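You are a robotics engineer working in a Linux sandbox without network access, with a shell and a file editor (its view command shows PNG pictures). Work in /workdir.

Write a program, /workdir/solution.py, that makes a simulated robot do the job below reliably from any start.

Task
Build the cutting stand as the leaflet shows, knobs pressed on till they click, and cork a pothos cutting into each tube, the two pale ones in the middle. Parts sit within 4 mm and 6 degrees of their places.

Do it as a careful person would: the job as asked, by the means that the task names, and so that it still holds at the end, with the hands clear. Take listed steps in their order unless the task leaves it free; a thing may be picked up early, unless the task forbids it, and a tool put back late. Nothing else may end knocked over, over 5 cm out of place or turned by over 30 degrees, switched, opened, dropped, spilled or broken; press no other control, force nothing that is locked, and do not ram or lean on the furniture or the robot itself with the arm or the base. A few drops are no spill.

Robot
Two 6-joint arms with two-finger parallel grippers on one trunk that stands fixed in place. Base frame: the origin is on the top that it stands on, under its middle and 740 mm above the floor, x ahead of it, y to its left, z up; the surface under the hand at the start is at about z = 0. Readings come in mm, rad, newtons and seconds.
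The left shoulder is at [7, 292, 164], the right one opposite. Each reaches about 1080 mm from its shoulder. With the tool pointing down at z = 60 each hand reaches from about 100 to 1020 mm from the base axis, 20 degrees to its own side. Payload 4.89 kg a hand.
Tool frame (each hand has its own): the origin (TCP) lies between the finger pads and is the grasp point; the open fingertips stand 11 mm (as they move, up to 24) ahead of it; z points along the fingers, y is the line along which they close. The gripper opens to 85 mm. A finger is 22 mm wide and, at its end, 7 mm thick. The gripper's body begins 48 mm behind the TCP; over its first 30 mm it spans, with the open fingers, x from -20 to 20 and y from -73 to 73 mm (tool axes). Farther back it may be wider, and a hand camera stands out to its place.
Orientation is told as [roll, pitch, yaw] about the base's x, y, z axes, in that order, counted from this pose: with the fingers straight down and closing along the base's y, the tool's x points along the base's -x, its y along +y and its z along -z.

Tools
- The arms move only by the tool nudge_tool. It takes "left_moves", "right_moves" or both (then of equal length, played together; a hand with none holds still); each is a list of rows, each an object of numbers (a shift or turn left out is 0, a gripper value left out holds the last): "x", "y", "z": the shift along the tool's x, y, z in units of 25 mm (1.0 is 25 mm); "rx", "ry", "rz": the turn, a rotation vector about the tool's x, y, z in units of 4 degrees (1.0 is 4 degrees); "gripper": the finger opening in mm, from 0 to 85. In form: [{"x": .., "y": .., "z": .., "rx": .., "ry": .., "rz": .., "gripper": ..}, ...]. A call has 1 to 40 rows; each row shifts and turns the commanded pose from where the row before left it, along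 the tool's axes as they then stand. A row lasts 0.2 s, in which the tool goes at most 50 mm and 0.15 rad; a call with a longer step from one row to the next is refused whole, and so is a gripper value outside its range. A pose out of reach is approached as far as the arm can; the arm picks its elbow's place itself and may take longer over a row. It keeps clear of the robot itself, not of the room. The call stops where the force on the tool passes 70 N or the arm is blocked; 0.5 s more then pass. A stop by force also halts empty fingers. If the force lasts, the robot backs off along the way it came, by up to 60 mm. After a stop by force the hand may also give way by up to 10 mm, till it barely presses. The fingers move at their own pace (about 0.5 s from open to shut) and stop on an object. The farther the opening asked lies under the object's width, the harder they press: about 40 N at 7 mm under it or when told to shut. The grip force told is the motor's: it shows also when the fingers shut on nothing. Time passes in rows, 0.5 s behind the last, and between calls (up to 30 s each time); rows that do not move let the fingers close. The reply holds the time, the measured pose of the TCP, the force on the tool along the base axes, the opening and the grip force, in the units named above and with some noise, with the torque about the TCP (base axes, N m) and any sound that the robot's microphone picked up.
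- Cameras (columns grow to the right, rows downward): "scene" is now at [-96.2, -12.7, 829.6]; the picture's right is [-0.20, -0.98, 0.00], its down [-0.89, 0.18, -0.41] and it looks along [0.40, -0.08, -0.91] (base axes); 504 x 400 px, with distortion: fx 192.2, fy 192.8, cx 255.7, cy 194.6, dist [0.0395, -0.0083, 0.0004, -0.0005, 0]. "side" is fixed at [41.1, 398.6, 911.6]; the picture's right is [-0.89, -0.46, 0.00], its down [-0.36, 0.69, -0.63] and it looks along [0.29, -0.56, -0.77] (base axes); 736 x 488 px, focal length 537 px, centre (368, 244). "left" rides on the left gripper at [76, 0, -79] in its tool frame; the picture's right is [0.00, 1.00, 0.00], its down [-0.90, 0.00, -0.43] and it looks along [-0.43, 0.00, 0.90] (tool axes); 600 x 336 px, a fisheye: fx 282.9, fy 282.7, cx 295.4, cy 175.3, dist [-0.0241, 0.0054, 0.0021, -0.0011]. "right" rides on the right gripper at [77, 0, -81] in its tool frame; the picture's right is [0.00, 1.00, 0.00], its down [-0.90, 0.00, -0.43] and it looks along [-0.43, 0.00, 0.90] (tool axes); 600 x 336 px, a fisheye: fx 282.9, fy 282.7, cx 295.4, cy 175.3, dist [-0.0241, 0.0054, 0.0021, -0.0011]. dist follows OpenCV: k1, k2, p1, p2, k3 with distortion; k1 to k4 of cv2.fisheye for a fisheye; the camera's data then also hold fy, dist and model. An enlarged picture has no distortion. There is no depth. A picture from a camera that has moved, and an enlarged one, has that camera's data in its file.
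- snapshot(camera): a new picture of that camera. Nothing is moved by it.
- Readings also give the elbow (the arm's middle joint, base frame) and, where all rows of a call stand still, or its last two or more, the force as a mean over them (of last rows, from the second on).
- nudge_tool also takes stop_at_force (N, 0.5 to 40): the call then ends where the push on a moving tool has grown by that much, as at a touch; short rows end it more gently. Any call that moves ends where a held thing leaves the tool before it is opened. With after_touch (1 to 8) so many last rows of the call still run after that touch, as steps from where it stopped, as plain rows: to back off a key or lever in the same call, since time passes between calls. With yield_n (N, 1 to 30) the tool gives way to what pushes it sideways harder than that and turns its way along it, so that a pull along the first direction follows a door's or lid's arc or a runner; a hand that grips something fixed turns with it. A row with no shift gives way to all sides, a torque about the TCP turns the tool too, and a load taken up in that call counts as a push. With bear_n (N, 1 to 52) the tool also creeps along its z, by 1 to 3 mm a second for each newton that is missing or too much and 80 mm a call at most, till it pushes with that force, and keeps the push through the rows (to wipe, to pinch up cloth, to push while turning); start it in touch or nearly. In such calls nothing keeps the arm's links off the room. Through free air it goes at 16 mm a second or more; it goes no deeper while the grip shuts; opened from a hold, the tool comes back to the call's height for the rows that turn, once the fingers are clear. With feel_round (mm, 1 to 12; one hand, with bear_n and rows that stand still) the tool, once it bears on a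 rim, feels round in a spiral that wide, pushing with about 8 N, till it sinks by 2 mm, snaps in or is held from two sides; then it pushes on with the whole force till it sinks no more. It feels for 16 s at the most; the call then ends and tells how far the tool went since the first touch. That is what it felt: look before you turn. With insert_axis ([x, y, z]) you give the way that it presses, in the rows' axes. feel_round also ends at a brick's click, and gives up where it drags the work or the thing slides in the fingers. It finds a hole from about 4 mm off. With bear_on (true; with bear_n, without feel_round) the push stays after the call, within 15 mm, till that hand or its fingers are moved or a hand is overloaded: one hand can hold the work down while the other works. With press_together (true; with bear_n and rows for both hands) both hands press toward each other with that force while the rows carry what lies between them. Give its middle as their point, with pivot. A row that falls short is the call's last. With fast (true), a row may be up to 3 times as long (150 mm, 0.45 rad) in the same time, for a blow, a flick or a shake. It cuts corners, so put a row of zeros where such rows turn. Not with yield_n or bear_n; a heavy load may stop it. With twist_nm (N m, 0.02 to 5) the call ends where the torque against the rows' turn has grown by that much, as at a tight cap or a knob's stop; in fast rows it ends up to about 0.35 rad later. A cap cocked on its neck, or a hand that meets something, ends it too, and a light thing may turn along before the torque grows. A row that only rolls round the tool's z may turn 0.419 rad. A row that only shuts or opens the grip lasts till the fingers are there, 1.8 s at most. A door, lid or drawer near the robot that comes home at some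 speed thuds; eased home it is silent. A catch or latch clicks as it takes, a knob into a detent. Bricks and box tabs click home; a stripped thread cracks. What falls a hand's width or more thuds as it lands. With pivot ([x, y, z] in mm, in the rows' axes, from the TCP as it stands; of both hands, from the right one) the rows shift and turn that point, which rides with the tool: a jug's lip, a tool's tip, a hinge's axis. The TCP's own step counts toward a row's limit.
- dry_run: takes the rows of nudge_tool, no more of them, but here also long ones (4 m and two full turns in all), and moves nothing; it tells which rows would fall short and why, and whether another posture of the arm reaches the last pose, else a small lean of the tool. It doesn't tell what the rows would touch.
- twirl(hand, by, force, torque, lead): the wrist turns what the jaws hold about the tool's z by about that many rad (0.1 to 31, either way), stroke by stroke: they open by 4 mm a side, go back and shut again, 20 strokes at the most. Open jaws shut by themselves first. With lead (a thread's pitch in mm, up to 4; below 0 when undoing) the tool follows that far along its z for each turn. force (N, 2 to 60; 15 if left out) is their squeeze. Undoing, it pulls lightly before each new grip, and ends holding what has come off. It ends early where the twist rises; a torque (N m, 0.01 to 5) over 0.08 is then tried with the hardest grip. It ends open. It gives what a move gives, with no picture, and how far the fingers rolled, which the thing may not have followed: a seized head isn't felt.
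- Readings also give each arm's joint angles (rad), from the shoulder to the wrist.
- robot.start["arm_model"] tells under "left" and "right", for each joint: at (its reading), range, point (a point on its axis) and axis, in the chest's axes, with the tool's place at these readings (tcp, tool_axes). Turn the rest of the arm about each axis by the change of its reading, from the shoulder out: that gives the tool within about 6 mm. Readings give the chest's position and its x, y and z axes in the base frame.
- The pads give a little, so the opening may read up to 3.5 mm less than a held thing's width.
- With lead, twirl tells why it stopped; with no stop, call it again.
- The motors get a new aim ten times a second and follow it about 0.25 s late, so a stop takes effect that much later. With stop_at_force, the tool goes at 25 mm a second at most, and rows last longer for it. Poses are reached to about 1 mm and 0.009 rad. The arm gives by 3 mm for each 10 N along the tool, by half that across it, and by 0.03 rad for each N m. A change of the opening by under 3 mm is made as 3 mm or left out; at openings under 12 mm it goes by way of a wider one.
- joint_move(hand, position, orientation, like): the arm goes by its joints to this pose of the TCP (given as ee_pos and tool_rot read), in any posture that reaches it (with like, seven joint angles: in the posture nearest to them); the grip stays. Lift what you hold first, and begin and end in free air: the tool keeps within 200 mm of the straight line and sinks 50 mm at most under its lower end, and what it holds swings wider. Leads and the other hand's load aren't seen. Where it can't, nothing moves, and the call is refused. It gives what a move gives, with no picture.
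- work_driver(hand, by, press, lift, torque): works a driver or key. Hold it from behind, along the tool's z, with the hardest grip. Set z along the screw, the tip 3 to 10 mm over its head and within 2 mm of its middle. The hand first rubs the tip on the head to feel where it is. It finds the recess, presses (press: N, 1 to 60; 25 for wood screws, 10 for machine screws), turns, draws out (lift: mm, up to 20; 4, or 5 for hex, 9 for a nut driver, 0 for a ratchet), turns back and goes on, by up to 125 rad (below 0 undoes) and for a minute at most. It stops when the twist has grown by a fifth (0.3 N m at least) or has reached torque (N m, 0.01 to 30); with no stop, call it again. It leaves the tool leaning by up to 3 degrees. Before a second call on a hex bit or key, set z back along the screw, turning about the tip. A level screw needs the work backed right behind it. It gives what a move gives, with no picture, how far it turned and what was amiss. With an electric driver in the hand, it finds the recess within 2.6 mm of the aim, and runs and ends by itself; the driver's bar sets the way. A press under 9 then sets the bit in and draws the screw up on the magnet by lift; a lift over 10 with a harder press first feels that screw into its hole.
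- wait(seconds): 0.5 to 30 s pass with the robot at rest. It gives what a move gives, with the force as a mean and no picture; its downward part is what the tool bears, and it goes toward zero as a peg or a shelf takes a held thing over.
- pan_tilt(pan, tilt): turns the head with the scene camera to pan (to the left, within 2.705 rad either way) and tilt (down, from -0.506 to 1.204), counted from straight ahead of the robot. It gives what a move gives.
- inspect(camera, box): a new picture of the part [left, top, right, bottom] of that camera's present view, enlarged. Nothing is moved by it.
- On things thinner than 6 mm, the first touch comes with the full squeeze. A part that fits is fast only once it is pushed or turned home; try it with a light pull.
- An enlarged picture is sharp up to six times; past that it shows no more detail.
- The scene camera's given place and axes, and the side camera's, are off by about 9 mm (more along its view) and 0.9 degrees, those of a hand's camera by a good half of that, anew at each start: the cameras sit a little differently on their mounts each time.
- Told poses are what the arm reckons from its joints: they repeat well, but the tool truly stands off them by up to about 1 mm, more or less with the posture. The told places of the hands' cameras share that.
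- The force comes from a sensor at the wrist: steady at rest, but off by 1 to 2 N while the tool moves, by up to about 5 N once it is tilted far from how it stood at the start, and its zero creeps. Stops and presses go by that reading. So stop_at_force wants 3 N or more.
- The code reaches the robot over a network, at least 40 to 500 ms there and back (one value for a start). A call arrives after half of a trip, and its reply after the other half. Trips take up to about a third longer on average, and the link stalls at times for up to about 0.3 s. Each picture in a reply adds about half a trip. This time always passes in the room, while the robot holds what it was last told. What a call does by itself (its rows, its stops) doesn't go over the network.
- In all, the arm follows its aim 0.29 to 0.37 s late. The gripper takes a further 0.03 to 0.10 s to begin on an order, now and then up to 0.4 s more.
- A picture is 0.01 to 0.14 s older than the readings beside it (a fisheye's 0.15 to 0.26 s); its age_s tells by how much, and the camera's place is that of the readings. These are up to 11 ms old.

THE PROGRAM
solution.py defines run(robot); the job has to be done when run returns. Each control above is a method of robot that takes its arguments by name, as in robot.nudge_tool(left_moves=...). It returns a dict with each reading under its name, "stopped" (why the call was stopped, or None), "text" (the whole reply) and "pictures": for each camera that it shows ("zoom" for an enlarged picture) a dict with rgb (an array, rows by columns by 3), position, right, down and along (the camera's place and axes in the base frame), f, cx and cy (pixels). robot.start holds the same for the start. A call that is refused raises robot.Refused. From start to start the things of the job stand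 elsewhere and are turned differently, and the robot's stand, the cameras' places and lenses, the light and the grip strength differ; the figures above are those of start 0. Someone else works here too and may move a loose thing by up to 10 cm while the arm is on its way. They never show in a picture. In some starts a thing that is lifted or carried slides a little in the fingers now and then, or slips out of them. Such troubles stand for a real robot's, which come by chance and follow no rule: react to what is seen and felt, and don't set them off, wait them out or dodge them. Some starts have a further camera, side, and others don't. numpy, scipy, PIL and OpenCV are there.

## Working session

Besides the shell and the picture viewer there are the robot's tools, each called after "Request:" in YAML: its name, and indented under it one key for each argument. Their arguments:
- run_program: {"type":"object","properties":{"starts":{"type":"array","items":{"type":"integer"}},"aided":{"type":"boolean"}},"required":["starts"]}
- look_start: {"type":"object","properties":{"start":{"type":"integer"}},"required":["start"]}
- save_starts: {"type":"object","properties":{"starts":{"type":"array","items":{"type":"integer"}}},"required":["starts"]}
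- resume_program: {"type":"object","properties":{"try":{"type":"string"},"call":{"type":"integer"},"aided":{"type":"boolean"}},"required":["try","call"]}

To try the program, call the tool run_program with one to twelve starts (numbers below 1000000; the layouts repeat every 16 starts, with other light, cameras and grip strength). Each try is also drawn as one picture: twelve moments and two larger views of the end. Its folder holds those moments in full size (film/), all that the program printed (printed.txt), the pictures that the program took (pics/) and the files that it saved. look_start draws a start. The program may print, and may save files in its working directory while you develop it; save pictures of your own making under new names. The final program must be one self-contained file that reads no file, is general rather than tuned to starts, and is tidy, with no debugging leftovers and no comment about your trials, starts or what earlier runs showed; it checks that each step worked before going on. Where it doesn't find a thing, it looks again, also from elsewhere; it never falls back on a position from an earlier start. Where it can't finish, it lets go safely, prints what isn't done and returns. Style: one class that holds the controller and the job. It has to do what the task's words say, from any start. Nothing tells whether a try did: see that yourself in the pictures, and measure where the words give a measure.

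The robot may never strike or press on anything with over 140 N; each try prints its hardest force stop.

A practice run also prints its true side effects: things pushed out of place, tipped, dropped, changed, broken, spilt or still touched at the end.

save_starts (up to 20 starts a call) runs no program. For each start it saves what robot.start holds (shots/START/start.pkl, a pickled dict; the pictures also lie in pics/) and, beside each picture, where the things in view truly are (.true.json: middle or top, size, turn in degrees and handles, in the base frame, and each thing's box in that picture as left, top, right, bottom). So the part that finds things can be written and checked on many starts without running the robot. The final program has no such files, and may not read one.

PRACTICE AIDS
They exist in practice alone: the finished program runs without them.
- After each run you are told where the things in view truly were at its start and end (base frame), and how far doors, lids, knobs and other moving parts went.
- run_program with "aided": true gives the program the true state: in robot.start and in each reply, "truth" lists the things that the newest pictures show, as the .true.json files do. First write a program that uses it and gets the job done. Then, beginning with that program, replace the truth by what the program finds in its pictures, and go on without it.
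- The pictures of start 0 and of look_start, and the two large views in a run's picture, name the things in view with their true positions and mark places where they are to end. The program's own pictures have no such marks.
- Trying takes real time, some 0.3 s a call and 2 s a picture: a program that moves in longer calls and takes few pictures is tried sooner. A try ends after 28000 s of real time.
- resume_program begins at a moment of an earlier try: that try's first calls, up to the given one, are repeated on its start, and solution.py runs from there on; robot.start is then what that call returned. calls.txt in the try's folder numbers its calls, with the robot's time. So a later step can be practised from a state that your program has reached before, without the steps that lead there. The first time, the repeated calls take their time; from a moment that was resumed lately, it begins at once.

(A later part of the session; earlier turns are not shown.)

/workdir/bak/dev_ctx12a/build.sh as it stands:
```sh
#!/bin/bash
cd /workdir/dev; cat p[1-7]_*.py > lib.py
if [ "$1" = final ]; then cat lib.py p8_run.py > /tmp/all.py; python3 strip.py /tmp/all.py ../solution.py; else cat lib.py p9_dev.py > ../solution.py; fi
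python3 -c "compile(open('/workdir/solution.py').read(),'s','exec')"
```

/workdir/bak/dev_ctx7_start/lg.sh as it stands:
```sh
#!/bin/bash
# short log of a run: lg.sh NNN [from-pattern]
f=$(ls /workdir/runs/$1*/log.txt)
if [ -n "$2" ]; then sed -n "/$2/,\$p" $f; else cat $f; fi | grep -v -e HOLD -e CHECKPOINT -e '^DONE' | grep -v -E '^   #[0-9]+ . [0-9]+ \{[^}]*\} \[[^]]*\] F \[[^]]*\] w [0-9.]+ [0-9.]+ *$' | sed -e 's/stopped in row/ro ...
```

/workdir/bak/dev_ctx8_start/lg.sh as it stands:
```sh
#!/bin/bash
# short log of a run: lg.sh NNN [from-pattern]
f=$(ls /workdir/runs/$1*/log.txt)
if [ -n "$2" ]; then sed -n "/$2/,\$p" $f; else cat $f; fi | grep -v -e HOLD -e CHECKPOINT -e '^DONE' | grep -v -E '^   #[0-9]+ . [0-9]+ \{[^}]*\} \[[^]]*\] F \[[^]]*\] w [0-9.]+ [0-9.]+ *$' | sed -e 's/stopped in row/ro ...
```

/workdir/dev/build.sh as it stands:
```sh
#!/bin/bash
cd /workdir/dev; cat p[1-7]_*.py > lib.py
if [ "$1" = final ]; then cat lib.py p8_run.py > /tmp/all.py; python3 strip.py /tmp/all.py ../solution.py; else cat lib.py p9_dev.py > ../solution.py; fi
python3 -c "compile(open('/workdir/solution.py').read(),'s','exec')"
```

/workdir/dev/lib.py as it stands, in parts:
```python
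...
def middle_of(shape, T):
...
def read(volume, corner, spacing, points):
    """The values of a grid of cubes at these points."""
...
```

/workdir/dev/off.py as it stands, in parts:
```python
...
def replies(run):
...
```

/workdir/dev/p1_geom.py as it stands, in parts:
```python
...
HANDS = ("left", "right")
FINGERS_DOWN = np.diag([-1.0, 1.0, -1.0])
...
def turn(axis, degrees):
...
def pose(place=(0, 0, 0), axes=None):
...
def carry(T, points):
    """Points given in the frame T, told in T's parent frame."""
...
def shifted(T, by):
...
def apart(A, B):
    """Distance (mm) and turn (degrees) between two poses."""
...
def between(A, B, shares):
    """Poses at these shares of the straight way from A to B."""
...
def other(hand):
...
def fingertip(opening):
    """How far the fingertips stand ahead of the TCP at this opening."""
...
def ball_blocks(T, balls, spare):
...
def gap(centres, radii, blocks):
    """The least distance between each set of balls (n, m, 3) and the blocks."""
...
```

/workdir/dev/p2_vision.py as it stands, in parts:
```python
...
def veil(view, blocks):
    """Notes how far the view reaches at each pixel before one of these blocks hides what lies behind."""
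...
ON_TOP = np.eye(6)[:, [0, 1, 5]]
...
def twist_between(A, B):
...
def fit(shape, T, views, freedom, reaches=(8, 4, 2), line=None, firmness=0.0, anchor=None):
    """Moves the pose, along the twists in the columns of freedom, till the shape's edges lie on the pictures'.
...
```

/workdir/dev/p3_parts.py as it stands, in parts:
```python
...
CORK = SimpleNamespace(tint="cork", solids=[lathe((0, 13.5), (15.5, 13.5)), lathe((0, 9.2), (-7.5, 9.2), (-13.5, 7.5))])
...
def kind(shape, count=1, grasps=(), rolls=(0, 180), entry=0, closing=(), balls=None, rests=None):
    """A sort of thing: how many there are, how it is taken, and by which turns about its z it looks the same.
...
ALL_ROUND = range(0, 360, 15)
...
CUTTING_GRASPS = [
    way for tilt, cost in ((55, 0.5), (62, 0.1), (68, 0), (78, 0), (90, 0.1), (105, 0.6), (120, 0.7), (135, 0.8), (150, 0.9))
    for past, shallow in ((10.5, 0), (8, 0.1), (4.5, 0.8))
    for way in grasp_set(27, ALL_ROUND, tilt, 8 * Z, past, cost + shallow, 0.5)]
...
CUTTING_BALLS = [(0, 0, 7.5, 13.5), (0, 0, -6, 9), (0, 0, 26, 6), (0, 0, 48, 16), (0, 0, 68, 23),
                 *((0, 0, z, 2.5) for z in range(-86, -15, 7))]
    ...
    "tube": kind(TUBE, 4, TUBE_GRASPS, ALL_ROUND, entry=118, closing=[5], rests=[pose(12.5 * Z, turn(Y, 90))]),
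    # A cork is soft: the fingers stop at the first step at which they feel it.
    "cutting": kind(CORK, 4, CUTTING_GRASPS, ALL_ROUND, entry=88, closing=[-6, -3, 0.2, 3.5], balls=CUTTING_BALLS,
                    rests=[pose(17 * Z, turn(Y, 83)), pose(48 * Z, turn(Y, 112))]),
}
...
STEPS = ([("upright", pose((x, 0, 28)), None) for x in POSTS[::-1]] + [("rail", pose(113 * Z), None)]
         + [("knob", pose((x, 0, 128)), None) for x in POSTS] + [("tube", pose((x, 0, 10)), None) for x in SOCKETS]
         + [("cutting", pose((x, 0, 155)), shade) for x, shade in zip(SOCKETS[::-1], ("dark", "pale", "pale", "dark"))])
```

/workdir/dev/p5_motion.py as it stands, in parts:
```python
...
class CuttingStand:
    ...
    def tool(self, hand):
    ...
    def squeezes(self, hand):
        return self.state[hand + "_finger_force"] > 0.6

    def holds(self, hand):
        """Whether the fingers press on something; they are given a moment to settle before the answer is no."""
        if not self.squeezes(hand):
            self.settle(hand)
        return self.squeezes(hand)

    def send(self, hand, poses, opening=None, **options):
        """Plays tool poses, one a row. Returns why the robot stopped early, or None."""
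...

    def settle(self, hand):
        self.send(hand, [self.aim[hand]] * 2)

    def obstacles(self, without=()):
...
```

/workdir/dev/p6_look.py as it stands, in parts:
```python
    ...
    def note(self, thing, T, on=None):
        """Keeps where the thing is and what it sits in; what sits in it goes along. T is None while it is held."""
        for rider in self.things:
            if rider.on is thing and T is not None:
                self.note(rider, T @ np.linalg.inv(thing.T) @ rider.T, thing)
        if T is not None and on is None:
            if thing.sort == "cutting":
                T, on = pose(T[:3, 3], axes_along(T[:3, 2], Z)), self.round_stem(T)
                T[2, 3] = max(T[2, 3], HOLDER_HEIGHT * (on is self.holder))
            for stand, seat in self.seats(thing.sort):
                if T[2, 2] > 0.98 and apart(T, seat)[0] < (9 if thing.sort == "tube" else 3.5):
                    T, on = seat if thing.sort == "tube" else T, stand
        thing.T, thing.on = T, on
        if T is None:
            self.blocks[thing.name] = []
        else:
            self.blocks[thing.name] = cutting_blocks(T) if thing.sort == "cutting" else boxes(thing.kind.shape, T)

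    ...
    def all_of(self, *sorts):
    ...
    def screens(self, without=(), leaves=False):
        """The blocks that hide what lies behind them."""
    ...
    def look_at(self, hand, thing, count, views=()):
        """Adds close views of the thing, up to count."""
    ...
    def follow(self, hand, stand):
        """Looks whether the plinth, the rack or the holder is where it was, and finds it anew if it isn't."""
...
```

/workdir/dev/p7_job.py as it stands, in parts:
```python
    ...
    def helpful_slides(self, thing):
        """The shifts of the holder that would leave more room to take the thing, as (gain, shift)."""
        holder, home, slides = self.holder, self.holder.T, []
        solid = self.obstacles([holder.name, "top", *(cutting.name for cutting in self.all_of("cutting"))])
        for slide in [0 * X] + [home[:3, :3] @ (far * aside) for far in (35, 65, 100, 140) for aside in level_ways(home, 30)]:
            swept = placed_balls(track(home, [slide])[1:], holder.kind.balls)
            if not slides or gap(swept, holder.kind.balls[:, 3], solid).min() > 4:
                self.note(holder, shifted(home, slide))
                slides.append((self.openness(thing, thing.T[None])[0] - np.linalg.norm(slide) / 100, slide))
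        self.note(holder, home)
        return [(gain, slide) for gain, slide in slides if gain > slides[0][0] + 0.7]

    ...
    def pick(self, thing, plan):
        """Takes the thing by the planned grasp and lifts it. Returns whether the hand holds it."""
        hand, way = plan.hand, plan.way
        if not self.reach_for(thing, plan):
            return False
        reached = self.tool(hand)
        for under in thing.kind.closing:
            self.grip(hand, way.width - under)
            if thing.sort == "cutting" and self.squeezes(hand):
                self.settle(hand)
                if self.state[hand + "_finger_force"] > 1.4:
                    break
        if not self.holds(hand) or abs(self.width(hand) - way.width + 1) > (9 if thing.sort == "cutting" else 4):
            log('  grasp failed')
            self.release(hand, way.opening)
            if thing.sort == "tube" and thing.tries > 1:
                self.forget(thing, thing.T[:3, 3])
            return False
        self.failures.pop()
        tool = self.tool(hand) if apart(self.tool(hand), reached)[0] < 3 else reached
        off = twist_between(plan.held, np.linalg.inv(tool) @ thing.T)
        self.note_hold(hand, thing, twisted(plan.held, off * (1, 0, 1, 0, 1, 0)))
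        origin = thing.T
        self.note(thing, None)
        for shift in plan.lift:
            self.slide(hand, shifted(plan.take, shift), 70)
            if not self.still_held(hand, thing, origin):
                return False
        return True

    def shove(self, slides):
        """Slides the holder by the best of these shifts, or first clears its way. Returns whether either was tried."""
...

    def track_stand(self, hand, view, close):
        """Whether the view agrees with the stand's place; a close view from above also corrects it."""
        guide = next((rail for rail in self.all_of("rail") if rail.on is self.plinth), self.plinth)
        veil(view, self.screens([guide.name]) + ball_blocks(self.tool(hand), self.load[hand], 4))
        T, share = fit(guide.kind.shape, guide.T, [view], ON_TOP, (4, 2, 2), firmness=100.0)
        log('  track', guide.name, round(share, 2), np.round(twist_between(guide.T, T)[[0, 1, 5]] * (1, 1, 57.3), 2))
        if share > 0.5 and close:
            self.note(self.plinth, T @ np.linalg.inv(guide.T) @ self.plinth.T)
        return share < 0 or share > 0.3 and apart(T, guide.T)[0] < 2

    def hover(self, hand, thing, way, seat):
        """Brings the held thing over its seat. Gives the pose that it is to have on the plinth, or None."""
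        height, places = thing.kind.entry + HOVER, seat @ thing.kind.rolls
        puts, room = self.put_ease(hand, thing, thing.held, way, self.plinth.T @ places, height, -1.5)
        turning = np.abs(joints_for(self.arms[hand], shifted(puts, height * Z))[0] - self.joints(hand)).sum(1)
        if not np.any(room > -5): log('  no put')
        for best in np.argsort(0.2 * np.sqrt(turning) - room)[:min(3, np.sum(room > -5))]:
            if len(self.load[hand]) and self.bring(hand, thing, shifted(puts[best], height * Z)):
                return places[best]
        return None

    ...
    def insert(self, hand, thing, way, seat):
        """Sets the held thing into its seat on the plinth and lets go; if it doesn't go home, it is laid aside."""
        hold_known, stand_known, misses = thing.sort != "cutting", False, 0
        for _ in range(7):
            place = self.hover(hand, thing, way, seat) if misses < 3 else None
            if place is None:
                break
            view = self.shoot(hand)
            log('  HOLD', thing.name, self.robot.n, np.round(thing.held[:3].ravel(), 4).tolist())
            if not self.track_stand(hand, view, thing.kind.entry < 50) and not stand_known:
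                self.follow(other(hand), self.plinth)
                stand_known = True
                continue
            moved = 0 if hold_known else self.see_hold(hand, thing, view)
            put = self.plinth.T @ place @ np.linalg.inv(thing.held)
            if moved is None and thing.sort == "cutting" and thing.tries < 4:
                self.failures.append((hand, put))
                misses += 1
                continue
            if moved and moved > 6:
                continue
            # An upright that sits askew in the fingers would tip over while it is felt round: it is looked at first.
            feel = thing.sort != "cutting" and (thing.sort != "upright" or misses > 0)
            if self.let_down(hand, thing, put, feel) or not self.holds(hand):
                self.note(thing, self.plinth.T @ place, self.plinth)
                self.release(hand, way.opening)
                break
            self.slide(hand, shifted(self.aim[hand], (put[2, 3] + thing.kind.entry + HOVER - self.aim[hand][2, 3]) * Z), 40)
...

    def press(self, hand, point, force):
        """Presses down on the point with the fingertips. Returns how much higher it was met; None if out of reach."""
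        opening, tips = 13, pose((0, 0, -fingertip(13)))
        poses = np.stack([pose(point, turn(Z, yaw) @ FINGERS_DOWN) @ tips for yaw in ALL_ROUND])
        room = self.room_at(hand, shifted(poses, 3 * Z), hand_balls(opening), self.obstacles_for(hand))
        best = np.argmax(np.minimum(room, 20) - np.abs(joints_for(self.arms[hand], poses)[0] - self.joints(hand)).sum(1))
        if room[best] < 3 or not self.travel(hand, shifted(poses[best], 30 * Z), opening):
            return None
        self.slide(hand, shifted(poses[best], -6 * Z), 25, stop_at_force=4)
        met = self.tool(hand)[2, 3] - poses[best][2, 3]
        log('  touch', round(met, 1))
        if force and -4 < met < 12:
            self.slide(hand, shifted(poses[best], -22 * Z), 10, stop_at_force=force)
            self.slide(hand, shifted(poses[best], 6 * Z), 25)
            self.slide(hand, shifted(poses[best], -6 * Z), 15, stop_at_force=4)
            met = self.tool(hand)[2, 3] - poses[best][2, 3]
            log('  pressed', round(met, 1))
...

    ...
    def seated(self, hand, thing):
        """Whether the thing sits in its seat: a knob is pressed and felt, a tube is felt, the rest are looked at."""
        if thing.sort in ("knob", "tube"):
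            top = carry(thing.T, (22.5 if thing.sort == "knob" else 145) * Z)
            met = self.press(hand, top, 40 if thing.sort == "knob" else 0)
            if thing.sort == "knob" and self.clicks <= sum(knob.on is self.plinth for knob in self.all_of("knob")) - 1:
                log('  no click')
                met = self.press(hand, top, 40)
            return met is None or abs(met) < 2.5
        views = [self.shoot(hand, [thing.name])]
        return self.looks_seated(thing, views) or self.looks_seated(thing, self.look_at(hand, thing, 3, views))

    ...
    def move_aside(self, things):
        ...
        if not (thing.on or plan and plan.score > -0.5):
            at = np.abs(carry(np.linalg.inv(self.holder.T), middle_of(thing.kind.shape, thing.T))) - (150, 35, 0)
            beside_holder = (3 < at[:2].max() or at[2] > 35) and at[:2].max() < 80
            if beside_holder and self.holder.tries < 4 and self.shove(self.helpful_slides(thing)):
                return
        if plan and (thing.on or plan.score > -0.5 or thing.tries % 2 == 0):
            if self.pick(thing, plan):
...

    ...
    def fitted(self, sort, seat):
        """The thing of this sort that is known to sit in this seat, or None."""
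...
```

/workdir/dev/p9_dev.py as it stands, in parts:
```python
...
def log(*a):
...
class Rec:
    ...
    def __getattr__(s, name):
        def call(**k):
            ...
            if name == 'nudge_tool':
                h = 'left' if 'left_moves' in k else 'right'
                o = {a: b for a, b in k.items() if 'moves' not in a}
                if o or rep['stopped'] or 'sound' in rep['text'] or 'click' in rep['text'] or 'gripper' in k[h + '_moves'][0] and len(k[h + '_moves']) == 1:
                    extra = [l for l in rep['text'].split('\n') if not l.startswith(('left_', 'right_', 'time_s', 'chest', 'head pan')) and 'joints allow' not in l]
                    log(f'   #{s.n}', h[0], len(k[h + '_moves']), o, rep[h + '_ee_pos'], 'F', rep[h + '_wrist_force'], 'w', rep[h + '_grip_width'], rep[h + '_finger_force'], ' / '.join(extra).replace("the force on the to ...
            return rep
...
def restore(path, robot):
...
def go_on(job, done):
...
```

```bash
cd /workdir; sed -n '/^def fit_knob/,/^def [a-z_]*(/p' dev/p4_find.py | head -40; sed -n '/^def knob_way_up/,/^def [a-z_]*(/p' dev/p4_find.py | head -20; sed -n '/^def fit(/,/^def [a-z_]*(/p' dev/p2_vision.py | head -40; cat dev/ed.py
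```

```text
def fit_knob(T, views):
    """As fit_part, for a knob in any attitude."""
    attitudes = [np.eye(3)] + [turn(Z, yaw) @ turn(Y, 90) for yaw in range(0, 180, 30)]
    fits = [fit_part(KNOB, pose(middle_of(KNOB, T), axes) @ pose(-11.5 * Z), views) for axes in attitudes]
    log('    knob', [round(s, 2) for _, s in fits])
    T, share = max(fits, key=lambda found: found[1] + 0.06 * found[0][2, 2])
    return max((T, other_way_up(T, 23)), key=lambda T: bore_seen(T, views)), share


def roundness(T, view):
def fit(shape, T, views, freedom, reaches=(8, 4, 2), line=None, firmness=0.0, anchor=None):
    """Moves the pose, along the twists in the columns of freedom, till the shape's edges lie on the pictures'.

    line finds the marks of a middle line. A spring of this firmness draws the pose to the anchor, or to where it began.
    Gives the pose and the share of the edges in sight that agree with it; -1 if hardly any is in sight.
    """
    anchor = T if anchor is None else anchor
    spring, damping = (freedom.T * np.repeat(weights, 3) for weights in ((firmness, 50 ** 2 * firmness), (0.05, 30)))
    for reach in reaches:
        marks = [edge_marks(shape, T, view, reach) for view in views if shape]
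        marks += [line(T, view, reach) for view in views if line]
        weight = np.concatenate([m.weight for m in marks] + [np.zeros(0)])
        if np.sum(weight) < 6:
            return T, 0.0 if len(weight) > 12 else -1.0
        for _ in range(4):
            error, change, _ = map(np.concatenate, zip(*(mark_errors(m, T) for m in marks)))
            change = change @ freedom
            weighted = change.T * trust(error, weight)
            pull = weighted @ error - spring @ twist_between(anchor, T)
            T = twisted(T, freedom @ np.linalg.solve(weighted @ change + (spring + damping) @ freedom, pull))
    pixel = np.concatenate([project(m.view, carry(T, m.local))[1] / m.view.f for m in marks])
    return T, float(np.mean((weight > 0.3) & (np.abs(error) < 1.2 + 0.5 / pixel)))


def calibrate(eye, views, things, reaches=(10, 6, 4, 2.5, 2)):
def sub(f,*pairs):
    f='/workdir/dev/'+f; s=open(f).read()
    for a,b in pairs:
        assert a in s,(f,a)
        s=s.replace(a,b)
    open(f,'w').write(s)
def between(f,a,b,new):
    f='/workdir/dev/'+f; s=open(f).read(); i=s.index(a); j=s.index(b,i) if b else len(s)
    open(f,'w').write(s[:i]+new+s[j:])
```

```bash
cd /workdir; cp -r dev bak/dev_ctx13a 2>/dev/null; cat > /tmp/ed.py <<'E'
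exec(open('/workdir/dev/ed.py').read())
sub('p3_parts.py',
('''    # A cork is soft: the fingers stop at the first step at which they feel it.
    "cutting": kind(CORK, 4, CUTTING_GRASPS, ALL_ROUND, entry=88, closing=[-6, -3, 0.2, 3.5], balls=CUTTING_BALLS,
                    rests=[pose(17 * Z, turn(Y, 83)), pose(48 * Z, turn(Y, 112))]),''',
'''    # A cork is soft and easily dented: the fingers come at it in small steps, and a little deeper only if the hold is slack.
    "cutting": kind(CORK, 4, CUTTING_GRASPS, ALL_ROUND, entry=88, closing=[-6.6, -3.5, -0.4, 2.7, -3, 0.2, 3.3],
                    balls=CUTTING_BALLS, rests=[pose(17 * Z, turn(Y, 83)), pose(48 * Z, turn(Y, 112))]),'''))
sub('p5_motion.py',
('''        return self.state[hand + "_finger_force"] > 0.6
''','''        return self.state[hand + "_finger_force"] > 0.35
'''),
('''        if not self.squeezes(hand):
            self.settle(hand)
        return self.squeezes(hand)
''','''        return self.squeezes(hand) or any(self.settled_squeeze(hand) > 0.35 for _ in range(2))
'''),
('''    def settle(self, hand):
        self.send(hand, [self.aim[hand]] * 2)
''','''    def settled_squeeze(self, hand):
        self.send(hand, [self.aim[hand]] * 2)
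        return self.state[hand + "_finger_force"]
'''))
sub('p7_job.py',
('''            if thing.sort == "cutting" and self.squeezes(hand):
                self.settle(hand)
                if self.state[hand + "_finger_force"] > 1.4:
                    break
''','''            if thing.sort == "cutting" and (under > 2 or self.squeezes(hand)):
                if np.mean([self.settled_squeeze(hand) for _ in range(3)]) > (0.75 if under > 2 else 1.4):
                    break
'''),
('''        opening, tips = 13, pose((0, 0, -fingertip(13)))
        poses = np.stack([pose(point, turn(Z, yaw) @ FINGERS_DOWN) @ tips for yaw in ALL_ROUND])
''','''        poses = np.stack([pose(point, turn(Z, yaw) @ FINGERS_DOWN) @ pose(-fingertip(opening) * Z) for yaw in ALL_ROUND])
'''),
('def press(self, hand, point, force):','def press(self, hand, point, opening, force=0):'),
('''        if thing.sort in ("knob", "tube"):
            top = carry(thing.T, (22.5 if thing.sort == "knob" else 145) * Z)
            met = self.press(hand, top, 40 if thing.sort == "knob" else 0)
            if thing.sort == "knob" and self.clicks <= sum(knob.on is self.plinth for knob in self.all_of("knob")) - 1:
                log('  no click')
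                met = self.press(hand, top, 40)
            return met is None or abs(met) < 2.5
''','''        if thing.sort in ("knob", "tube"):
            top, opening, force = (22.5, 3, 40) if thing.sort == "knob" else (145, 13, 0)
            met = self.press(hand, carry(thing.T, top * Z), opening, force)
            if thing.sort == "knob" and self.clicks < sum(knob.on is self.plinth for knob in self.all_of("knob")):
                log('  no click')
                met = self.press(hand, carry(thing.T, top * Z), opening, force)
            return met is None or abs(met) < 2.5
'''))
between('p7_job.py','    def track_stand(','    def hover(','''    def track_stand(self, views, reaches, correct):
        """Whether the views agree with the stand's place, judged by the rail once that is on; they may also correct it."""
        guide = self.fitted(*STEPS[2][:2]) or self.plinth
        for view, hand in itertools.product(views, HANDS):
            veil(view, self.screens([guide.name]) + ball_blocks(self.tool(hand), self.load[hand], 4))
        T, share = fit(guide.kind.shape, guide.T, views, ON_TOP, reaches, firmness=100.0 / len(views) ** 4)
        log('  track', guide.name, len(views), round(share, 2), np.round(twist_between(guide.T, T)[[0, 1, 5]] * (1, 1, 57.3), 2))
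        if share > 0.5 and correct:
            self.note(self.plinth, T @ np.linalg.inv(guide.T) @ self.plinth.T)
        return share < 0 or share > 0.3 and apart(T, guide.T)[0] < 2

    def find_stand(self, hand, thing):
        """Finds the stand anew. The uprights may lean in their slots, so for a knob it is the rail's place that counts."""
        self.follow(hand, self.plinth)
        rail = self.fitted(*STEPS[2][:2])
        if thing.sort == "knob" and len(views := self.look_at(hand, rail, 3)) > 1:
            self.track_stand(views, (8, 5, 3, 2), True)

''')
sub('p7_job.py',
('''            if not self.track_stand(hand, view, thing.kind.entry < 50) and not stand_known:
                self.follow(other(hand), self.plinth)
''','''            if not self.track_stand([view], (4, 2, 2), thing.sort in ("upright", "rail")) and not stand_known:
                self.find_stand(other(hand), thing)
'''),
('''                self.failures.append((hand, put))
                self.follow(other(hand), self.plinth)
            hold_known, misses = False, misses + 1
''','''                self.failures.append((hand, put))
                self.find_stand(other(hand), thing)
            hold_known, stand_known, misses = thing.sort == "knob", True, misses + 1
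'''),
('''            at = np.abs(carry(np.linalg.inv(self.holder.T), middle_of(thing.kind.shape, thing.T))) - (150, 35, 0)
            beside_holder = (3 < at[:2].max() or at[2] > 35) and at[:2].max() < 80
            if beside_holder and self.holder.tries < 4 and self.shove(self.helpful_slides(thing)):
                return
''','''            # What lies partly on the holder's foot would ride along with it.
            at = carry(np.linalg.inv(self.holder.T) @ thing.T, thing.kind.balls[:, :3])
            beside = (np.abs(at[:, :2]) - (150, 35)).max(1).min()
            if (beside > 0 or thing.tries > 4) and beside < 70 and self.holder.tries < 4:
                if self.shove(self.helpful_slides(thing)):
                    return
'''),
('''            if not slides or gap(swept, holder.kind.balls[:, 3], solid).min() > 4:
''','''            if not slides or gap(swept, holder.kind.balls[:, 3], solid).min() > 4 and np.linalg.norm(self.holder_shift + slide) < 150:
'''))
sub('p6_look.py',
('''                if T[2, 2] > 0.98 and apart(T, seat)[0] < (9 if thing.sort == "tube" else 3.5):
''','''                off = middle_of(thing.kind.shape, T) - middle_of(thing.kind.shape, seat)
                if thing.sort == "knob" and np.linalg.norm(off * (1, 1, 0.6)) < 9:
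                    T, on = shifted(seat, off * (1, 1, 0)), stand
                elif T[2, 2] > 0.98 and apart(T, seat)[0] < (9 if thing.sort == "tube" else 3.5):
'''))
E
python /tmp/ed.py; grep -n "settle(" dev/p*.py; grep -n "def ball_blocks" -A4 dev/p1_geom.py; grep -n "def veil" -A12 dev/p2_vision.py; grep -n "^RAIL\|ON_TOP =" dev/p*.py; grep -n "fitted(\"rail\"" dev/p*.py
```

```text
254:def ball_blocks(T, balls, spare):
255-    return [block(T @ pose(ball[:3]), 0 * X, ball[3] + spare) for ball in balls]
256-
257-
258-def gap(centres, radii, blocks):
71:def veil(view, blocks):
72-    """Notes how far the view reaches at each pixel before one of these blocks hides what lies behind."""
73-    rows, columns = np.mgrid[:view.seen.shape[0]:3, :view.seen.shape[1]:3]
74-    C = camera(view)
75-    rays = np.dstack([(np.dstack([columns, rows]) - view.centre) / view.f, 1 + 0 * rows]) @ C[:3, :3].T
76-    view.depth = cv2.erode(hits(C[:3, 3], rays, blocks), np.ones((2, 2), np.uint8))
77-
78-
79-def sighted(view, points, colour="green"):
80-    """The pixels of these points, and which of them the view shows; leaves hide what has another colour."""
81-    uv, depth = project(view, points)
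82-    seen = (sample(view.seen, uv) > 0) & (depth > 20) & (depth < sample(view.depth, uv / 3) + 4)
83-    return uv, seen if colour in ("green", "stem", "cork") else seen & (tint(view, "stem", uv) < 0.6)
dev/p2_vision.py:301:ON_TOP = np.eye(6)[:, [0, 1, 5]]
dev/p3_parts.py:56:RAIL = board("walnut", 350, 46, (0, 15), [(x, 26.8) for x in SOCKETS] + [(x, 11.1) for x in POSTS])
dev/p3_parts.py:178:RAIL_GRASPS = [
dev/p6_look.py:193:            mouths = [seat for _, seat in self.seats(sort) if self.fitted("rail", STEPS[2][1])]
```

```bash
cd /workdir; cat > /tmp/ed.py <<'E'
exec(open('/workdir/dev/ed.py').read())
sub('p7_job.py',
('def track_stand(self, views, reaches, correct):','def track_stand(self, views, correct):'),
('''        for view, hand in itertools.product(views, HANDS):
            veil(view, self.screens([guide.name]) + ball_blocks(self.tool(hand), self.load[hand], 4))
        T, share = fit(guide.kind.shape, guide.T, views, ON_TOP, reaches, firmness=100.0 / len(views) ** 4)
''','''        held = [b for hand in HANDS for b in ball_blocks(self.tool(hand), self.load[hand], 4)]
        for view in views:
            veil(view, self.screens([guide.name]) + held)
        reaches, firmness = ((8, 5, 3, 2), 2.0) if len(views) > 1 else ((4, 2, 2), 100.0)
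        T, share = fit(guide.kind.shape, guide.T, views, ON_TOP, reaches, firmness=firmness)
'''),
('self.track_stand(views, (8, 5, 3, 2), True)','self.track_stand(views, True)'),
('self.track_stand([view], (4, 2, 2), thing.sort','self.track_stand([view], thing.sort'),
('''            if not slides or gap(swept, holder.kind.balls[:, 3], solid).min() > 4 and np.linalg.norm(self.holder_shift + slide) < 150:
''','''            near_home = np.linalg.norm(self.holder_shift + slide) < 150
            if not slides or near_home and gap(swept, holder.kind.balls[:, 3], solid).min() > 4:
'''),
('''        rail = self.fitted(*STEPS[2][:2])
        if thing.sort == "knob" and len(views := self.look_at(hand, rail, 3)) > 1:
''','''        if thing.sort == "knob" and len(views := self.look_at(hand, self.fitted(*STEPS[2][:2]), 3)) > 1:
'''))
E
python /tmp/ed.py; echo "CuttingStand(Rec(robot,0)).work()" > dev/script.py; dev/build.sh
cat dev/simall.sh; cat dev/sim.py | head -70
```

```text
#!/bin/bash
# runs the kinematic sim on the given layouts, two at a time
cd /workdir; printf '%s\n' "$@" | xargs -P 2 -n 1 python3 dev/sim.py 2>&1 | tee /tmp/simall.txt
# kinematic simulation of the whole job with perfect perception: python3 dev/sim.py LAYOUT... ; exec it with NOMAIN=1 for world()
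exec(open('/workdir/dev/off.py').read())
from fake import Fake
WORLDS=pickle.load(open('/workdir/dev/worlds.pkl','rb'))
class KFake(Fake):
    n=0
    def nudge_tool(s,**k):
        st=Fake.nudge_tool(s,**k); st['stopped']=None; st['text']=''; s.n+=1
        if 'stop_at_force' in k and s.touch: st['stopped']=None
        return st
    touch=False
class Sim(CuttingStand):
    grab=None
    def shoot(s,*a,**k): return None
    def in_place(s,*a): return True
    def follow(s,*a): pass
    def track_stand(s,*a): return True
    def see_hold(s,*a): return 0
    def hold_agrees(s,*a): return True
    def seated(s,*a): return True
    def check_cuttings(s,steps): return [x for x in steps if not s.fitted(*x[:2])]
    def take_stock(s): pass
    def search(s,sort,enough,looks=0): return enough()
    def examine(s,hand,thing): s.examined=thing; return True
    def reach_for(s,thing,plan): s.grab=plan.way.width; return CuttingStand.reach_for(s,thing,plan)
    def squeezes(s,hand): return s.width(hand)<s.grab-1
    def grip(s,hand,opening):
        CuttingStand.grip(s,hand,max(opening,s.grab-2))
    def let_down(s,hand,thing,put,feel):
        s.park(other(hand)); s.slide(hand,put); return True
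def world(s,cls=None):
    job=(cls or Sim)(KFake(s)); w=WORLDS[s]; job.blocks.update(w['blocks']); job.blocks['unseen']=[]
    for sort,T,shade in w['things']:
        t=job.add(sort,T,shade) if sort not in ('holder','rack','plinth') or not setattr(job,sort,job.add(sort,T)) and False else None
    return job
def checkpoint(*a): pass
def listing(*a): pass
if 'NOMAIN' not in globals():
    import io,contextlib
    for s in map(int,sys.argv[1:]):
        t0=time.time(); LOG=open(f'/tmp/sim{s}.txt','w'); job=world(s); out=io.StringIO()
        with contextlib.redirect_stdout(out): job.work()
        L=open(f'/tmp/sim{s}.txt').read()
        print(s,'%.0fs'%(time.time()-t0),'aside',L.count('ASIDE'),'rake',L.count('RAKE'),'shove',L.count('SHOVE'),'noway',L.count('no way'),'notbrought',L.count('not brought'),'noput',L.count('no put'),'|',out.getvalue().replace('Not done: the ','').replace(" mm from the plinth's middle.\n",'; ')[:150],flush=True)
```

```bash
cd /workdir; grep CHECKPOINT runs/049_start79/log.txt | tail -4; grep CHECKPOINT runs/049_start70/log.txt | tail -4; cat > dev/script.py <<'E'
job=restore('/workdir/runs/049_start79/ck_s10.pkl', lambda n: Rec(robot,n)); go_on(job,11)
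E
```

```text
CHECKPOINT s9 call 412 t 1066.5
CHECKPOINT s10 call 441 t 1141.6
CHECKPOINT s11 call 652 t 1829.7
CHECKPOINT s12 call 731 t 2140.9
CHECKPOINT clear call 93 t 249.9
CHECKPOINT s0 call 112 t 295.9
CHECKPOINT s1 call 147 t 388.9
CHECKPOINT s2 call 166 t 432.9
```

Request:
resume_program:
  try: "049_start79"
  call: 441
  aided: true

```text
start 79: the program ran to its end; ended at 6747 s after 1820 calls; force stops 8, the hardest at 127 N; side effects: cs cutting0 broken; cs cutting3 broken; cs cutting rack was pushed out of place; board stack leaflet was pushed out of place; picture: runs/056_start79/film.png
truly, at the start (base frame, mm): stand plinth middle [352.0, -82.0, 14.0], turned -89.0 degrees; wooden upright middle [475.0, 66.0, 9.0], turned 94.0 degrees; wooden upright middle [443.0, -175.0, 9.0], turned -90.0 degrees; tube rail middle [229.0, -70.0, 8.0], turned -89.0 degrees; glass tube middle [271.0, 194.0, 79.0], turned 92.0 degrees; glass tube middle [326.0, 196.0, 79.0], turned 92.0 degrees; glass tube middle [382.0, 198.0, 79.0], turned 92.0 degrees; glass tube middle [438.0, 200.0, 79.0], turned 92.0 degrees; dark pothos cutting middle [267.0, -374.0, 14.0], turned -80.0 degrees; pale pothos cutting middle [81.0, -196.0, 19.0], turned -53.0 degrees; pale pothos cutting middle [486.0, -278.0, 19.0], turned 163.0 degrees; dark pothos cutting middle [183.0, -191.0, 14.0], turned 33.0 degrees; brass knob middle [202.0, 209.0, 12.0], turned -133.0 degrees; brass knob middle [86.0, -4.0, 12.0], turned 174.0 degrees; cutting stand leaflet middle [628.0, -60.0, 133.0], turned -90.0 degrees; tube holder middle [354.0, 197.0, 21.0], turned -88.0 degrees
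truly, at the end (base frame, mm): stand plinth middle [330.0, -83.0, 14.0], turned -82.0 degrees; wooden upright middle [351.0, -236.0, 76.0], turned -82.0 degrees; wooden upright middle [309.0, 71.0, 76.0], turned 98.0 degrees; tube rail middle [330.0, -82.0, 121.0], turned -82.0 degrees; glass tube middle [488.0, -28.0, 12.0], turned -179.0 degrees; glass tube middle [334.0, -115.0, 83.0], turned 68.0 degrees; glass tube middle [325.0, -50.0, 83.0], turned 68.0 degrees; glass tube middle [316.0, 16.0, 83.0], turned 65.0 degrees; dark pothos cutting middle [357.0, -175.0, 99.0], turned 64.0 degrees; pale pothos cutting middle [320.0, -52.0, 154.0], turned -161.0 degrees; pale pothos cutting middle [336.0, -120.0, 154.0], turned -62.0 degrees; dark pothos cutting middle [568.0, -198.0, 14.0], turned 104.0 degrees; brass knob middle [261.0, -141.0, 12.0], turned 152.0 degrees; brass knob middle [330.0, -149.0, 40.0], turned -45.0 degrees
Not done: the dark cutting, 99 mm from the plinth's middle.
Not done: the dark cutting, -99 mm from the plinth's middle.
```

```bash
cd /workdir; W=175 dev/lg.sh 056_start79 | grep -v "heights\|^ *$" | head -90
```

```text
 * holder 0 (354.4 -319.7 0.0|z 0.00 0.00 1.00) 
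 * rack 1 (355.1 198.3 0.0|z 0.00 0.00 1.00) 
 * plinth 2 (352.5 -81.2 0.0|z 0.00 0.00 1.00) 
 * rail 7 (352.5 -81.2 113.0|z 0.00 0.00 1.00) plinth 2
 * upright 8 (350.4 73.7 28.0|z 0.00 0.00 1.00) plinth 2
 * upright 9 (354.6 -236.2 28.0|z 0.00 0.00 1.00) plinth 2
 * knob 11 (354.6 -236.2 128.0|z 0.00 0.00 1.00) plinth 2
 * c12 pale (491.0 -279.1 21.3|z -0.32 -0.94 0.11) 
 * c13 pale (352.1 -48.2 155.0|z 0.00 0.00 1.00) plinth 2
 * c14 dark (261.2 -372.9 13.4|z 0.99 0.01 0.13) 
 * c15 dark (351.2 17.8 155.0|z 0.00 0.00 1.00) plinth 2
 * knob 22 (350.4 73.7 128.0|z 0.00 0.00 1.00) plinth 2
STEP 0
STEP 1
STEP 9
STEP 10
STEP 11
 BUMP right out of reach
 examine c12 (480.8 -279.2 21.8|z -0.10 -0.99 0.11) 0.88 [10.2 92.5]
ASIDE c12 None
RAKE c12 0.76 [-18. 41. 0.] [ -9. -19. 107.]
 reach c12 right w 3 3 tilt 67 (491.8 -395.5 47.7|z -0.14 0.31 -0.94) score 0.76 [-18. 41. 0.]
 #450 r 1 {} [524.7, -256.7, 174.7] F [1.4, 1.9, -2.2] w 2.5 0.0 stops so far: 5, the hardest at 127 N
 #455 r 1 {} [473.9, -354.8, 46.9] F [2.7, 1.5, -3.1] w 2.5 0.0 stops so far: 5, the hardest at 127 N
 examine c12 (477.8 -270.2 20.1|z -0.08 -0.99 0.13) 0.81 [12.4 88.9]
ASIDE c12 0.18
 reach c12 left w 27 49 tilt 90 (477.3 -276.0 36.8|z -0.01 -0.13 -0.99) score 0.18 [ 4. 55. 3.]
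 #464 l 1 {} [205.4, 374.9, 479.4] F [0.0, -0.2, 0.5] w 48.8 0.1 stops so far: 5, the hardest at 127 N
 #468 l 1 {} [477.4, -276.0, 37.1] F [0.3, -0.6, 0.4] w 34.0 0.1 stops so far: 5, the hardest at 127 N
 #469 l 1 {} [477.4, -276.0, 37.0] F [0.4, -0.5, 0.4] w 30.8 0.0 stops so far: 5, the hardest at 127 N
 #470 l 1 {} [477.4, -276.0, 37.0] F [0.3, -0.6, 0.3] w 27.9 0.0 stops so far: 5, the hardest at 127 N
 #471 l 1 {} [477.5, -276.0, 37.2] F [0.5, -0.5, 0.7] w 24.9 2.3 stops so far: 5, the hardest at 127 N
 #475 l 4 {} [482.0, -228.1, 40.3] F [-1.0, -1.3, 0.7] w 24.3 2.5 stops so far: 5, the hardest at 127 N / row 4 (left hand): the held thing left the tool; 
 #480 l 1 {} [209.2, -55.9, 75.3] F [0.2, -0.1, 0.3] w 49.2 0.0 heard: thud / stops so far: 5, the hardest at 127 N
 set down c12 (210.0 -50.0 17.0|z -0.00 -0.99 0.12)
 examine c12 (197.5 35.0 13.2|z 0.20 -0.98 0.10) 0.85 [86. 90.6]
 reach c12 right w 27 49 tilt 62 (200.3 21.3 28.6|z -0.08 0.37 -0.92) score 3.52 [ 0. 0. 60.]
 #489 r 1 {} [208.3, -33.3, 105.2] F [1.1, 2.0, -1.2] w 49.2 0.1 stops so far: 5, the hardest at 127 N
 #493 r 1 {} [198.4, 22.9, 28.1] F [1.1, 1.6, -2.7] w 33.2 0.1 stops so far: 5, the hardest at 127 N
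 #494 r 1 {} [198.4, 22.9, 28.1] F [1.5, 1.9, -2.7] w 30.4 0.1 stops so far: 5, the hardest at 127 N
 #495 r 1 {} [198.4, 22.9, 28.1] F [1.3, 1.6, -2.8] w 27.2 0.0 stops so far: 5, the hardest at 127 N
 #496 r 1 {} [198.3, 22.8, 28.3] F [1.3, 1.6, -2.7] w 24.3 0.0 stops so far: 5, the hardest at 127 N / row 1 (right hand): the held thing left the tool; 
 #500 r 1 {} [198.3, 22.8, 28.3] F [1.2, 1.9, -2.8] w 30.4 0.0 stops so far: 5, the hardest at 127 N
 #501 r 1 {} [198.3, 22.8, 28.2] F [1.2, 1.8, -2.8] w 26.4 0.1 stops so far: 5, the hardest at 127 N
 #502 r 1 {} [198.3, 22.8, 28.3] F [1.3, 1.7, -2.7] w 23.9 1.2 stops so far: 5, the hardest at 127 N
 see hold 3 0.55 [ 0. 0.2 -0. 0.1 0.1 -0.1] [(0.55, 0), (0.14, 14), (0.17, 14), (0.03, 28), (0.16, 28), (0.01, 44), (0.17, 44), (0.01, 60), (0.16, 60), (0.01, 78), (0.11, 78)]
 bias [-0.1 0.2 -0.5]
 #517 r 1 {} [339.5, -115.0, 174.8] F [-1.9, 3.8, 0.8] w 48.8 0.1 stops so far: 5, the hardest at 127 N
 seated c12 1 0.83 [ 0.9 -0.2 -0.3 0. 0. 0. ]
STEP 12
 examine c14 (262.4 -373.0 13.1|z 0.99 0.01 0.13) 0.9 [1.2 0.2]
ASIDE c14 None
SHOVE 4 1.87 [140. 0. 0.]
 reach holder 0 left w 44 66 tilt 0 (282.4 -319.9 110.1|z 0.00 0.00 -1.00) score 1.87 [140. 0. 0.]
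 #527 l 1 {} [297.8, 396.4, 576.8] F [0.4, -0.7, 0.5] w 66.3 0.0 stops so far: 5, the hardest at 127 N
 no way to the grasp
 follow holder 0 (359.0 -315.8 0.0|z 0.00 0.00 1.00) 0.98 [6.1 1.8]
 examine c14 (262.6 -373.1 13.1|z 0.99 0.01 0.13) 0.89 [0.2 0.2]
ASIDE c14 None
SHOVE 3 -1.89 [ 74. -119. 0.]
 reach holder 0 right w 44 66 tilt 0 (287.1 -318.2 110.1|z 0.00 0.00 -1.00) score -1.89 [ 74. -119. 0.]
 #540 r 1 {} [322.5, -441.9, 130.9] F [3.2, 2.2, -3.8] w 65.9 0.1 stops so far: 5, the hardest at 127 N
 #544 r 1 {} [286.1, -318.5, 110.3] F [1.6, 2.0, -1.1] w 44.1 30.5 stops so far: 5, the hardest at 127 N
 #546 r 1 {} [359.9, -436.8, 110.1] F [0.9, 3.0, -1.3] w 66.3 0.1 stops so far: 5, the hardest at 127 N
 follow holder 0 (433.0 -433.3 0.0|z 0.00 0.00 1.00) 0.97 [1.5 0. ]
 examine c14 (273.3 -485.2 13.7|z 0.99 0.00 0.15) 0.94 [112.6 162.1]
ASIDE c14 None
SHOVE 12 3.47 [-2. 65. 0.]
 reach holder 0 right w 44 66 tilt 0 (433.0 -433.3 110.1|z 0.00 0.00 -1.00) score 3.47 [-2. 65. 0.]
 #558 r 1 {} [246.4, -339.9, 95.5] F [1.0, 2.2, -1.0] w 66.3 0.1 stops so far: 5, the hardest at 127 N
 #562 r 1 {} [432.7, -432.9, 110.0] F [1.2, 2.5, -1.7] w 44.1 30.8 stops so far: 5, the hardest at 127 N
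 #564 r 1 {} [430.0, -368.4, 110.1] F [1.3, 1.7, -2.0] w 66.3 0.1 stops so far: 5, the hardest at 127 N
 follow holder 0 (430.3 -367.7 0.0|z 0.00 0.00 1.00) 0.96 [0.8 0.1]
 examine c14 (273.4 -485.0 14.1|z 0.99 0.00 0.14) 0.88 [0.5 0.3]
 reach c14 right w 27 49 tilt 62 (285.8 -484.9 27.8|z -0.34 -0.00 -0.94) score 3.54 [ 0. 0. 60.]
 #576 r 1 {} [261.9, -502.8, 100.6] F [1.6, 2.1, -2.5] w 49.2 0.1 stops so far: 5, the hardest at 127 N
 #580 r 1 {} [285.7, -484.9, 28.1] F [2.2, 0.8, -2.6] w 33.2 0.1 stops so far: 5, the hardest at 127 N
 #581 r 1 {} [285.7, -484.8, 28.0] F [2.5, 1.0, -2.7] w 30.4 0.0 stops so far: 5, the hardest at 127 N
 #582 r 1 {} [285.6, -484.8, 28.0] F [2.3, 1.0, -2.6] w 27.2 0.1 stops so far: 5, the hardest at 127 N
 #583 r 1 {} [285.7, -484.8, 28.1] F [2.2, 1.0, -2.1] w 23.9 2.4 stops so far: 5, the hardest at 127 N
 see hold 3 0.83 [ 0.5 -0.5 -0.9 0.1 2.5 -0.2] [(0.83, 3), (0.32, 6), (0.82, 7), (0.02, 33), (0.08, 28), (0.18, 45), (0.05, 44), (0.02, 60), (0.03, 59), (0.0, 78), (0.1, 78)]
 bias [ 0.1 -0.1 0.2]
 #598 r 1 {} [352.9, -191.6, 167.9] F [1.2, 3.0, -2.7] w 49.6 0.0 stops so far: 5, the hardest at 127 N
 seated c14 1 0.0 [ 0. 0. 13. 0. 0. 0.]
 seated c14 3 0.0 [ 0. 0. 13. 0. 0. 0.]
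 examine c14 (355.8 -179.1 155.1|z -0.03 -0.03 1.00) 0.2 [2.2 2.3]
 FORGET c14 [ 354. -180. 155.]
 discover c[]
 search c[ 260. -194. 18.]
 discover c[(0.49, '(373.0 -505.6 15.6|z -0.50 0.77 0.39)')]
```

```bash
cd /workdir; cat > /tmp/a.py <<'E'
exec(open('/workdir/dev/off.py').read())
R=replies('056_start79')
for n,name,k,r in R[:10]:
    if name=='nudge_tool':
        h='left' if 'left_moves' in k else 'right'
        print(n,h,len(k[h+'_moves']),r['time_s'],r[h+'_ee_pos'],r[h+'_joint angles'],r[h+'_wrist_force'],[l for l in r['text'].split('\n') if not l.startswith(('left_','right_','time','chest','head')) and 'joints allow' not in l])
    else: print(n,name)
R=replies('049_start79')
for n,name,k,r in R[437:446]:
    if name=='nudge_tool':
        h='left' if 'left_moves' in k else 'right'
        print(n,h,len(k[h+'_moves']),r['time_s'],r[h+'_ee_pos'],r[h+'_joint angles'],[l for l in r['text'].split('\n') if not l.startswith(('left_','right_','time','chest','head')) and 'joints allow' not in l])
    else: print(n,name)
E
python /tmp/a.py | cut -c1-420; sed -n '436,446p' runs/056_start79/calls.txt;  sed -n '436,446p' runs/049_start79/calls.txt; head -3 runs/056_start79/calls.txt
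```

```text
442 right 26 1124.3 [617.5, -112.4, 748.1] [0.62, 0.623, 0.0, 0.037, 1.103, 2.595, 1.29] [-1.4, 3.2, 1.4] ['right hand out of reach, approached as far as the arm can: row 3 (row 3: joint 3 at its end (1 is at the shoulder); short by 9.0 mm and 0.0 rad)', 'stops so far: 5, the hardest at 127 N']
443 right 21 1129.4 [453.2, -120.8, 275.5] [0.586, -0.047, 0.0, 1.92, 2.059, 2.009, -0.372] [-0.3, 2.0, 0.5] ['stops so far: 5, the hardest at 127 N']
444 right 8 1131.7 [492.4, -224.9, 100.9] [0.368, 0.26, 0.0, 1.974, 2.035, 2.032, -0.29] [1.0, 1.5, -0.3] ['stops so far: 5, the hardest at 127 N']
445 inspect
446 right 32 1139.5 [563.6, -340.3, 140.8] [-0.365, 0.304, 0.0, 1.794, 1.553, 1.052, 2.009] [1.7, 2.2, -3.6] ['stops so far: 5, the hardest at 127 N']
447 inspect
448 right 8 1142.2 [524.7, -256.7, 174.8] [-0.002, 0.038, 0.0, 1.986, 2.007, 1.447, 2.375] [1.6, 1.7, -2.2] ['stops so far: 5, the hardest at 127 N']
449 inspect
450 right 1 1156.0 [524.7, -256.7, 174.7] [-0.002, 0.038, 0.0, 1.986, 2.005, 1.447, 2.375] [1.4, 1.9, -2.2] ['stops so far: 5, the hardest at 127 N']
451 right 14 1159.7 [499.2, -411.0, 94.1] [-0.424, 0.119, 0.0, 2.105, 1.958, 1.34, 0.696] [2.5, 1.3, -2.3] ['stops so far: 5, the hardest at 127 N']
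438 right 19 1138.9 [340.0, -51.3, 173.1] [0.922, 0.386, 0.0, 2.557, 4.049, 2.157, 0.276] ["stopped in row 19 (right hand): the force on the tool changed by as much as was asked; the commanded pose now lies on the row's line, as far along as the tool got"]
439 right 1 1140.0 [339.9, -51.4, 173.1] [0.918, 0.374, 0.0, 2.559, 4.032, 2.15, 0.284] []
440 right 4 1141.6 [295.7, -64.1, 192.3] [1.026, 0.258, 0.0, 2.615, 3.936, 2.246, 0.347] []
441 inspect
442 right 26 1151.1 [495.4, -230.2, 103.4] [0.335, 0.236, 0.0, 1.991, 2.068, 1.986, -1.201] []
443 inspect
444 right 16 1155.4 [432.3, -209.0, 153.7] [0.424, -0.01, 0.0, 2.157, 2.154, 1.974, 0.51] []
445 inspect
446 right 23 1161.2 [561.2, -340.1, 140.0] [-0.363, 0.298, 0.0, 1.803, 1.559, 1.058, 2.018] []
436 1111.7 s nudge_tool
437 1112.6 s nudge_tool
438 1117.1 s nudge_tool
439 1118.3 s nudge_tool
440 1119.8 s nudge_tool
441 1119.9 s inspect
442 1124.3 s nudge_tool
443 1129.4 s nudge_tool
444 1131.7 s nudge_tool
445 1131.8 s inspect
446 1139.5 s nudge_tool
436 1133.5 s nudge_tool
437 1134.4 s nudge_tool
438 1138.9 s nudge_tool
439 1140.0 s nudge_tool
440 1141.6 s nudge_tool
441 1141.7 s inspect
442 1151.1 s nudge_tool
443 1151.2 s inspect
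444 1155.4 s nudge_tool
445 1155.4 s inspect
446 1161.2 s nudge_tool
1 3.3 s nudge_tool
2 6.1 s nudge_tool
3 6.1 s inspect
```

```bash
cd /workdir; paste <(head -441 runs/049_start79/calls.txt) <(head -441 runs/056_start79/calls.txt) <(head -441 runs/050_start79/calls.txt) | awk '{d=$2-$6; e=$2-$10; if ((d-pd)^2>0.3 || (e-pe)^2>0.3) print $1,$2,$6,$10,$4; pd=d; pe=e}' | head -20
```

```text
212 597.8 596.4 597.8 nudge_tool
219 612.6 610.4 612.6 nudge_tool
237 658.4 657.6 658.4 nudge_tool
250 697.9 696.1 697.9 nudge_tool
259 718.7 716.0 718.7 nudge_tool
282 784.6 780.9 784.6 nudge_tool
288 797.4 794.5 797.4 nudge_tool
327 885.8 882.1 885.8 nudge_tool
333 899.4 895.0 899.4 nudge_tool
348 929.3 924.2 929.3 nudge_tool
385 1014.6 1006.7 1014.6 nudge_tool
392 1026.7 1016.7 1026.7 nudge_tool
400 1041.3 1029.4 1041.3 nudge_tool
413 1080.0 1064.1 1080.0 nudge_tool
425 1101.9 1086.5 1101.9 nudge_tool
426 1103.5 1087.4 1103.5 nudge_tool
429 1110.9 1092.6 1110.9 nudge_tool
431 1119.0 1099.4 1119.0 nudge_tool
435 1132.5 1110.7 1132.5 nudge_tool
```

```bash
cd /workdir; grep -n "stops so far: [678]" runs/056_start79/log.txt | awk -F'stops so far' '{if($2!=p && substr($2,1,4)!=q) print substr($0,1,330); q=substr($2,1,4)}' | head; grep -n -B3 -A1 "BUMP" runs/056_start79/log.txt | grep -v "^[0-9]*.   #\|heights" | cut -c1-200 | head -50
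```

```text
529:   #1283 r 17 {} [640.8, -370.5, 206.8] F [-0.5, 2.8, 2.1] w 85.7 0.9 stops so far: 6, the hardest at 127 N / stopped in row 17 (right hand): the force on the tool passed its limit at 70 N (the readings are from after the stop); the commanded pose is now the measured one
722:   #1449 r 10 {} [461.5, -65.0, 217.4] F [3.0, 3.3, 1.4] w 86.1 2.9 stops so far: 7, the hardest at 127 N / stopped in row 7 (right hand): the force on the tool passed its limit at 109 N (the readings are from after the stop); the commanded pose is now the measured one
724:   #1451 r 17 {} [473.7, -86.3, 248.5] F [4.3, 2.7, -5.0] w 85.7 2.2 stops so far: 8, the hardest at 127 N / stopped in row 8 (right hand): the force on the tool passed its limit at 82 N (the readings are from after the stop); the commanded pose is now the measured one
35-STEP 10
36-CHECKPOINT s10 call 441 t 1141.6
37-STEP 11
38:  BUMP right out of reach
39-  examine cutting 12 (480.8 -279.2 21.8|z -0.10 -0.99 0.11|yaw -6.4) 0.88 [10.2 92.5]
--
406-  discover tube [(0.5, '(482.6 487.8 200.6|z -0.30 -0.91 0.30|yaw -16.6)'), (0.33, '(499.1 362.7 31.9|z 0.01 1.00 0.04|yaw -0.4)'), (0.31, '(406.3 33.9 43.0|z -0.52 -0.16 0.84|yaw -6.3)'), (0.23, 
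407-  search tube [344. 260.  18.]
408-  search tube [ 108. -131.   18.]
409:  BUMP right out of reach
410:  BUMP right out of reach
411:  BUMP right out of reach
412:  BUMP right out of reach
413:  BUMP right out of reach
414:  BUMP right out of reach
415:  BUMP right out of reach
416:  BUMP right out of reach
417:  BUMP right out of reach
418:  BUMP right out of reach
419:  BUMP right out of reach
420:  BUMP right out of reach
421:  BUMP right out of reach
422-  search tube [-65. 481.  18.]
--
527-  discover cutting []
528-  search cutting [ 693. -346.   18.]
530:  BUMP right stopped in row 17 (right hand): the force on the tool passed its limit at 70 N (the readings are from after the stop); the commanded pose is now the measured one
--
720-  discover cutting [(0.72, '(509.7 -165.7 17.4|z 0.97 0.22 0.09|yaw -78.6)')]
721-  search cutting [454. -62.  18.]
723:  BUMP right stopped in row 7 (right hand): the force on the tool passed its limit at 109 N (the readings are from after the stop); the commanded pose is now the measured one
725:  BUMP right stopped in row 8 (right hand): the force on the tool passed its limit at 82 N (the readings are from after the stop); the commanded pose is now the measured one
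726-  discover cutting []
```

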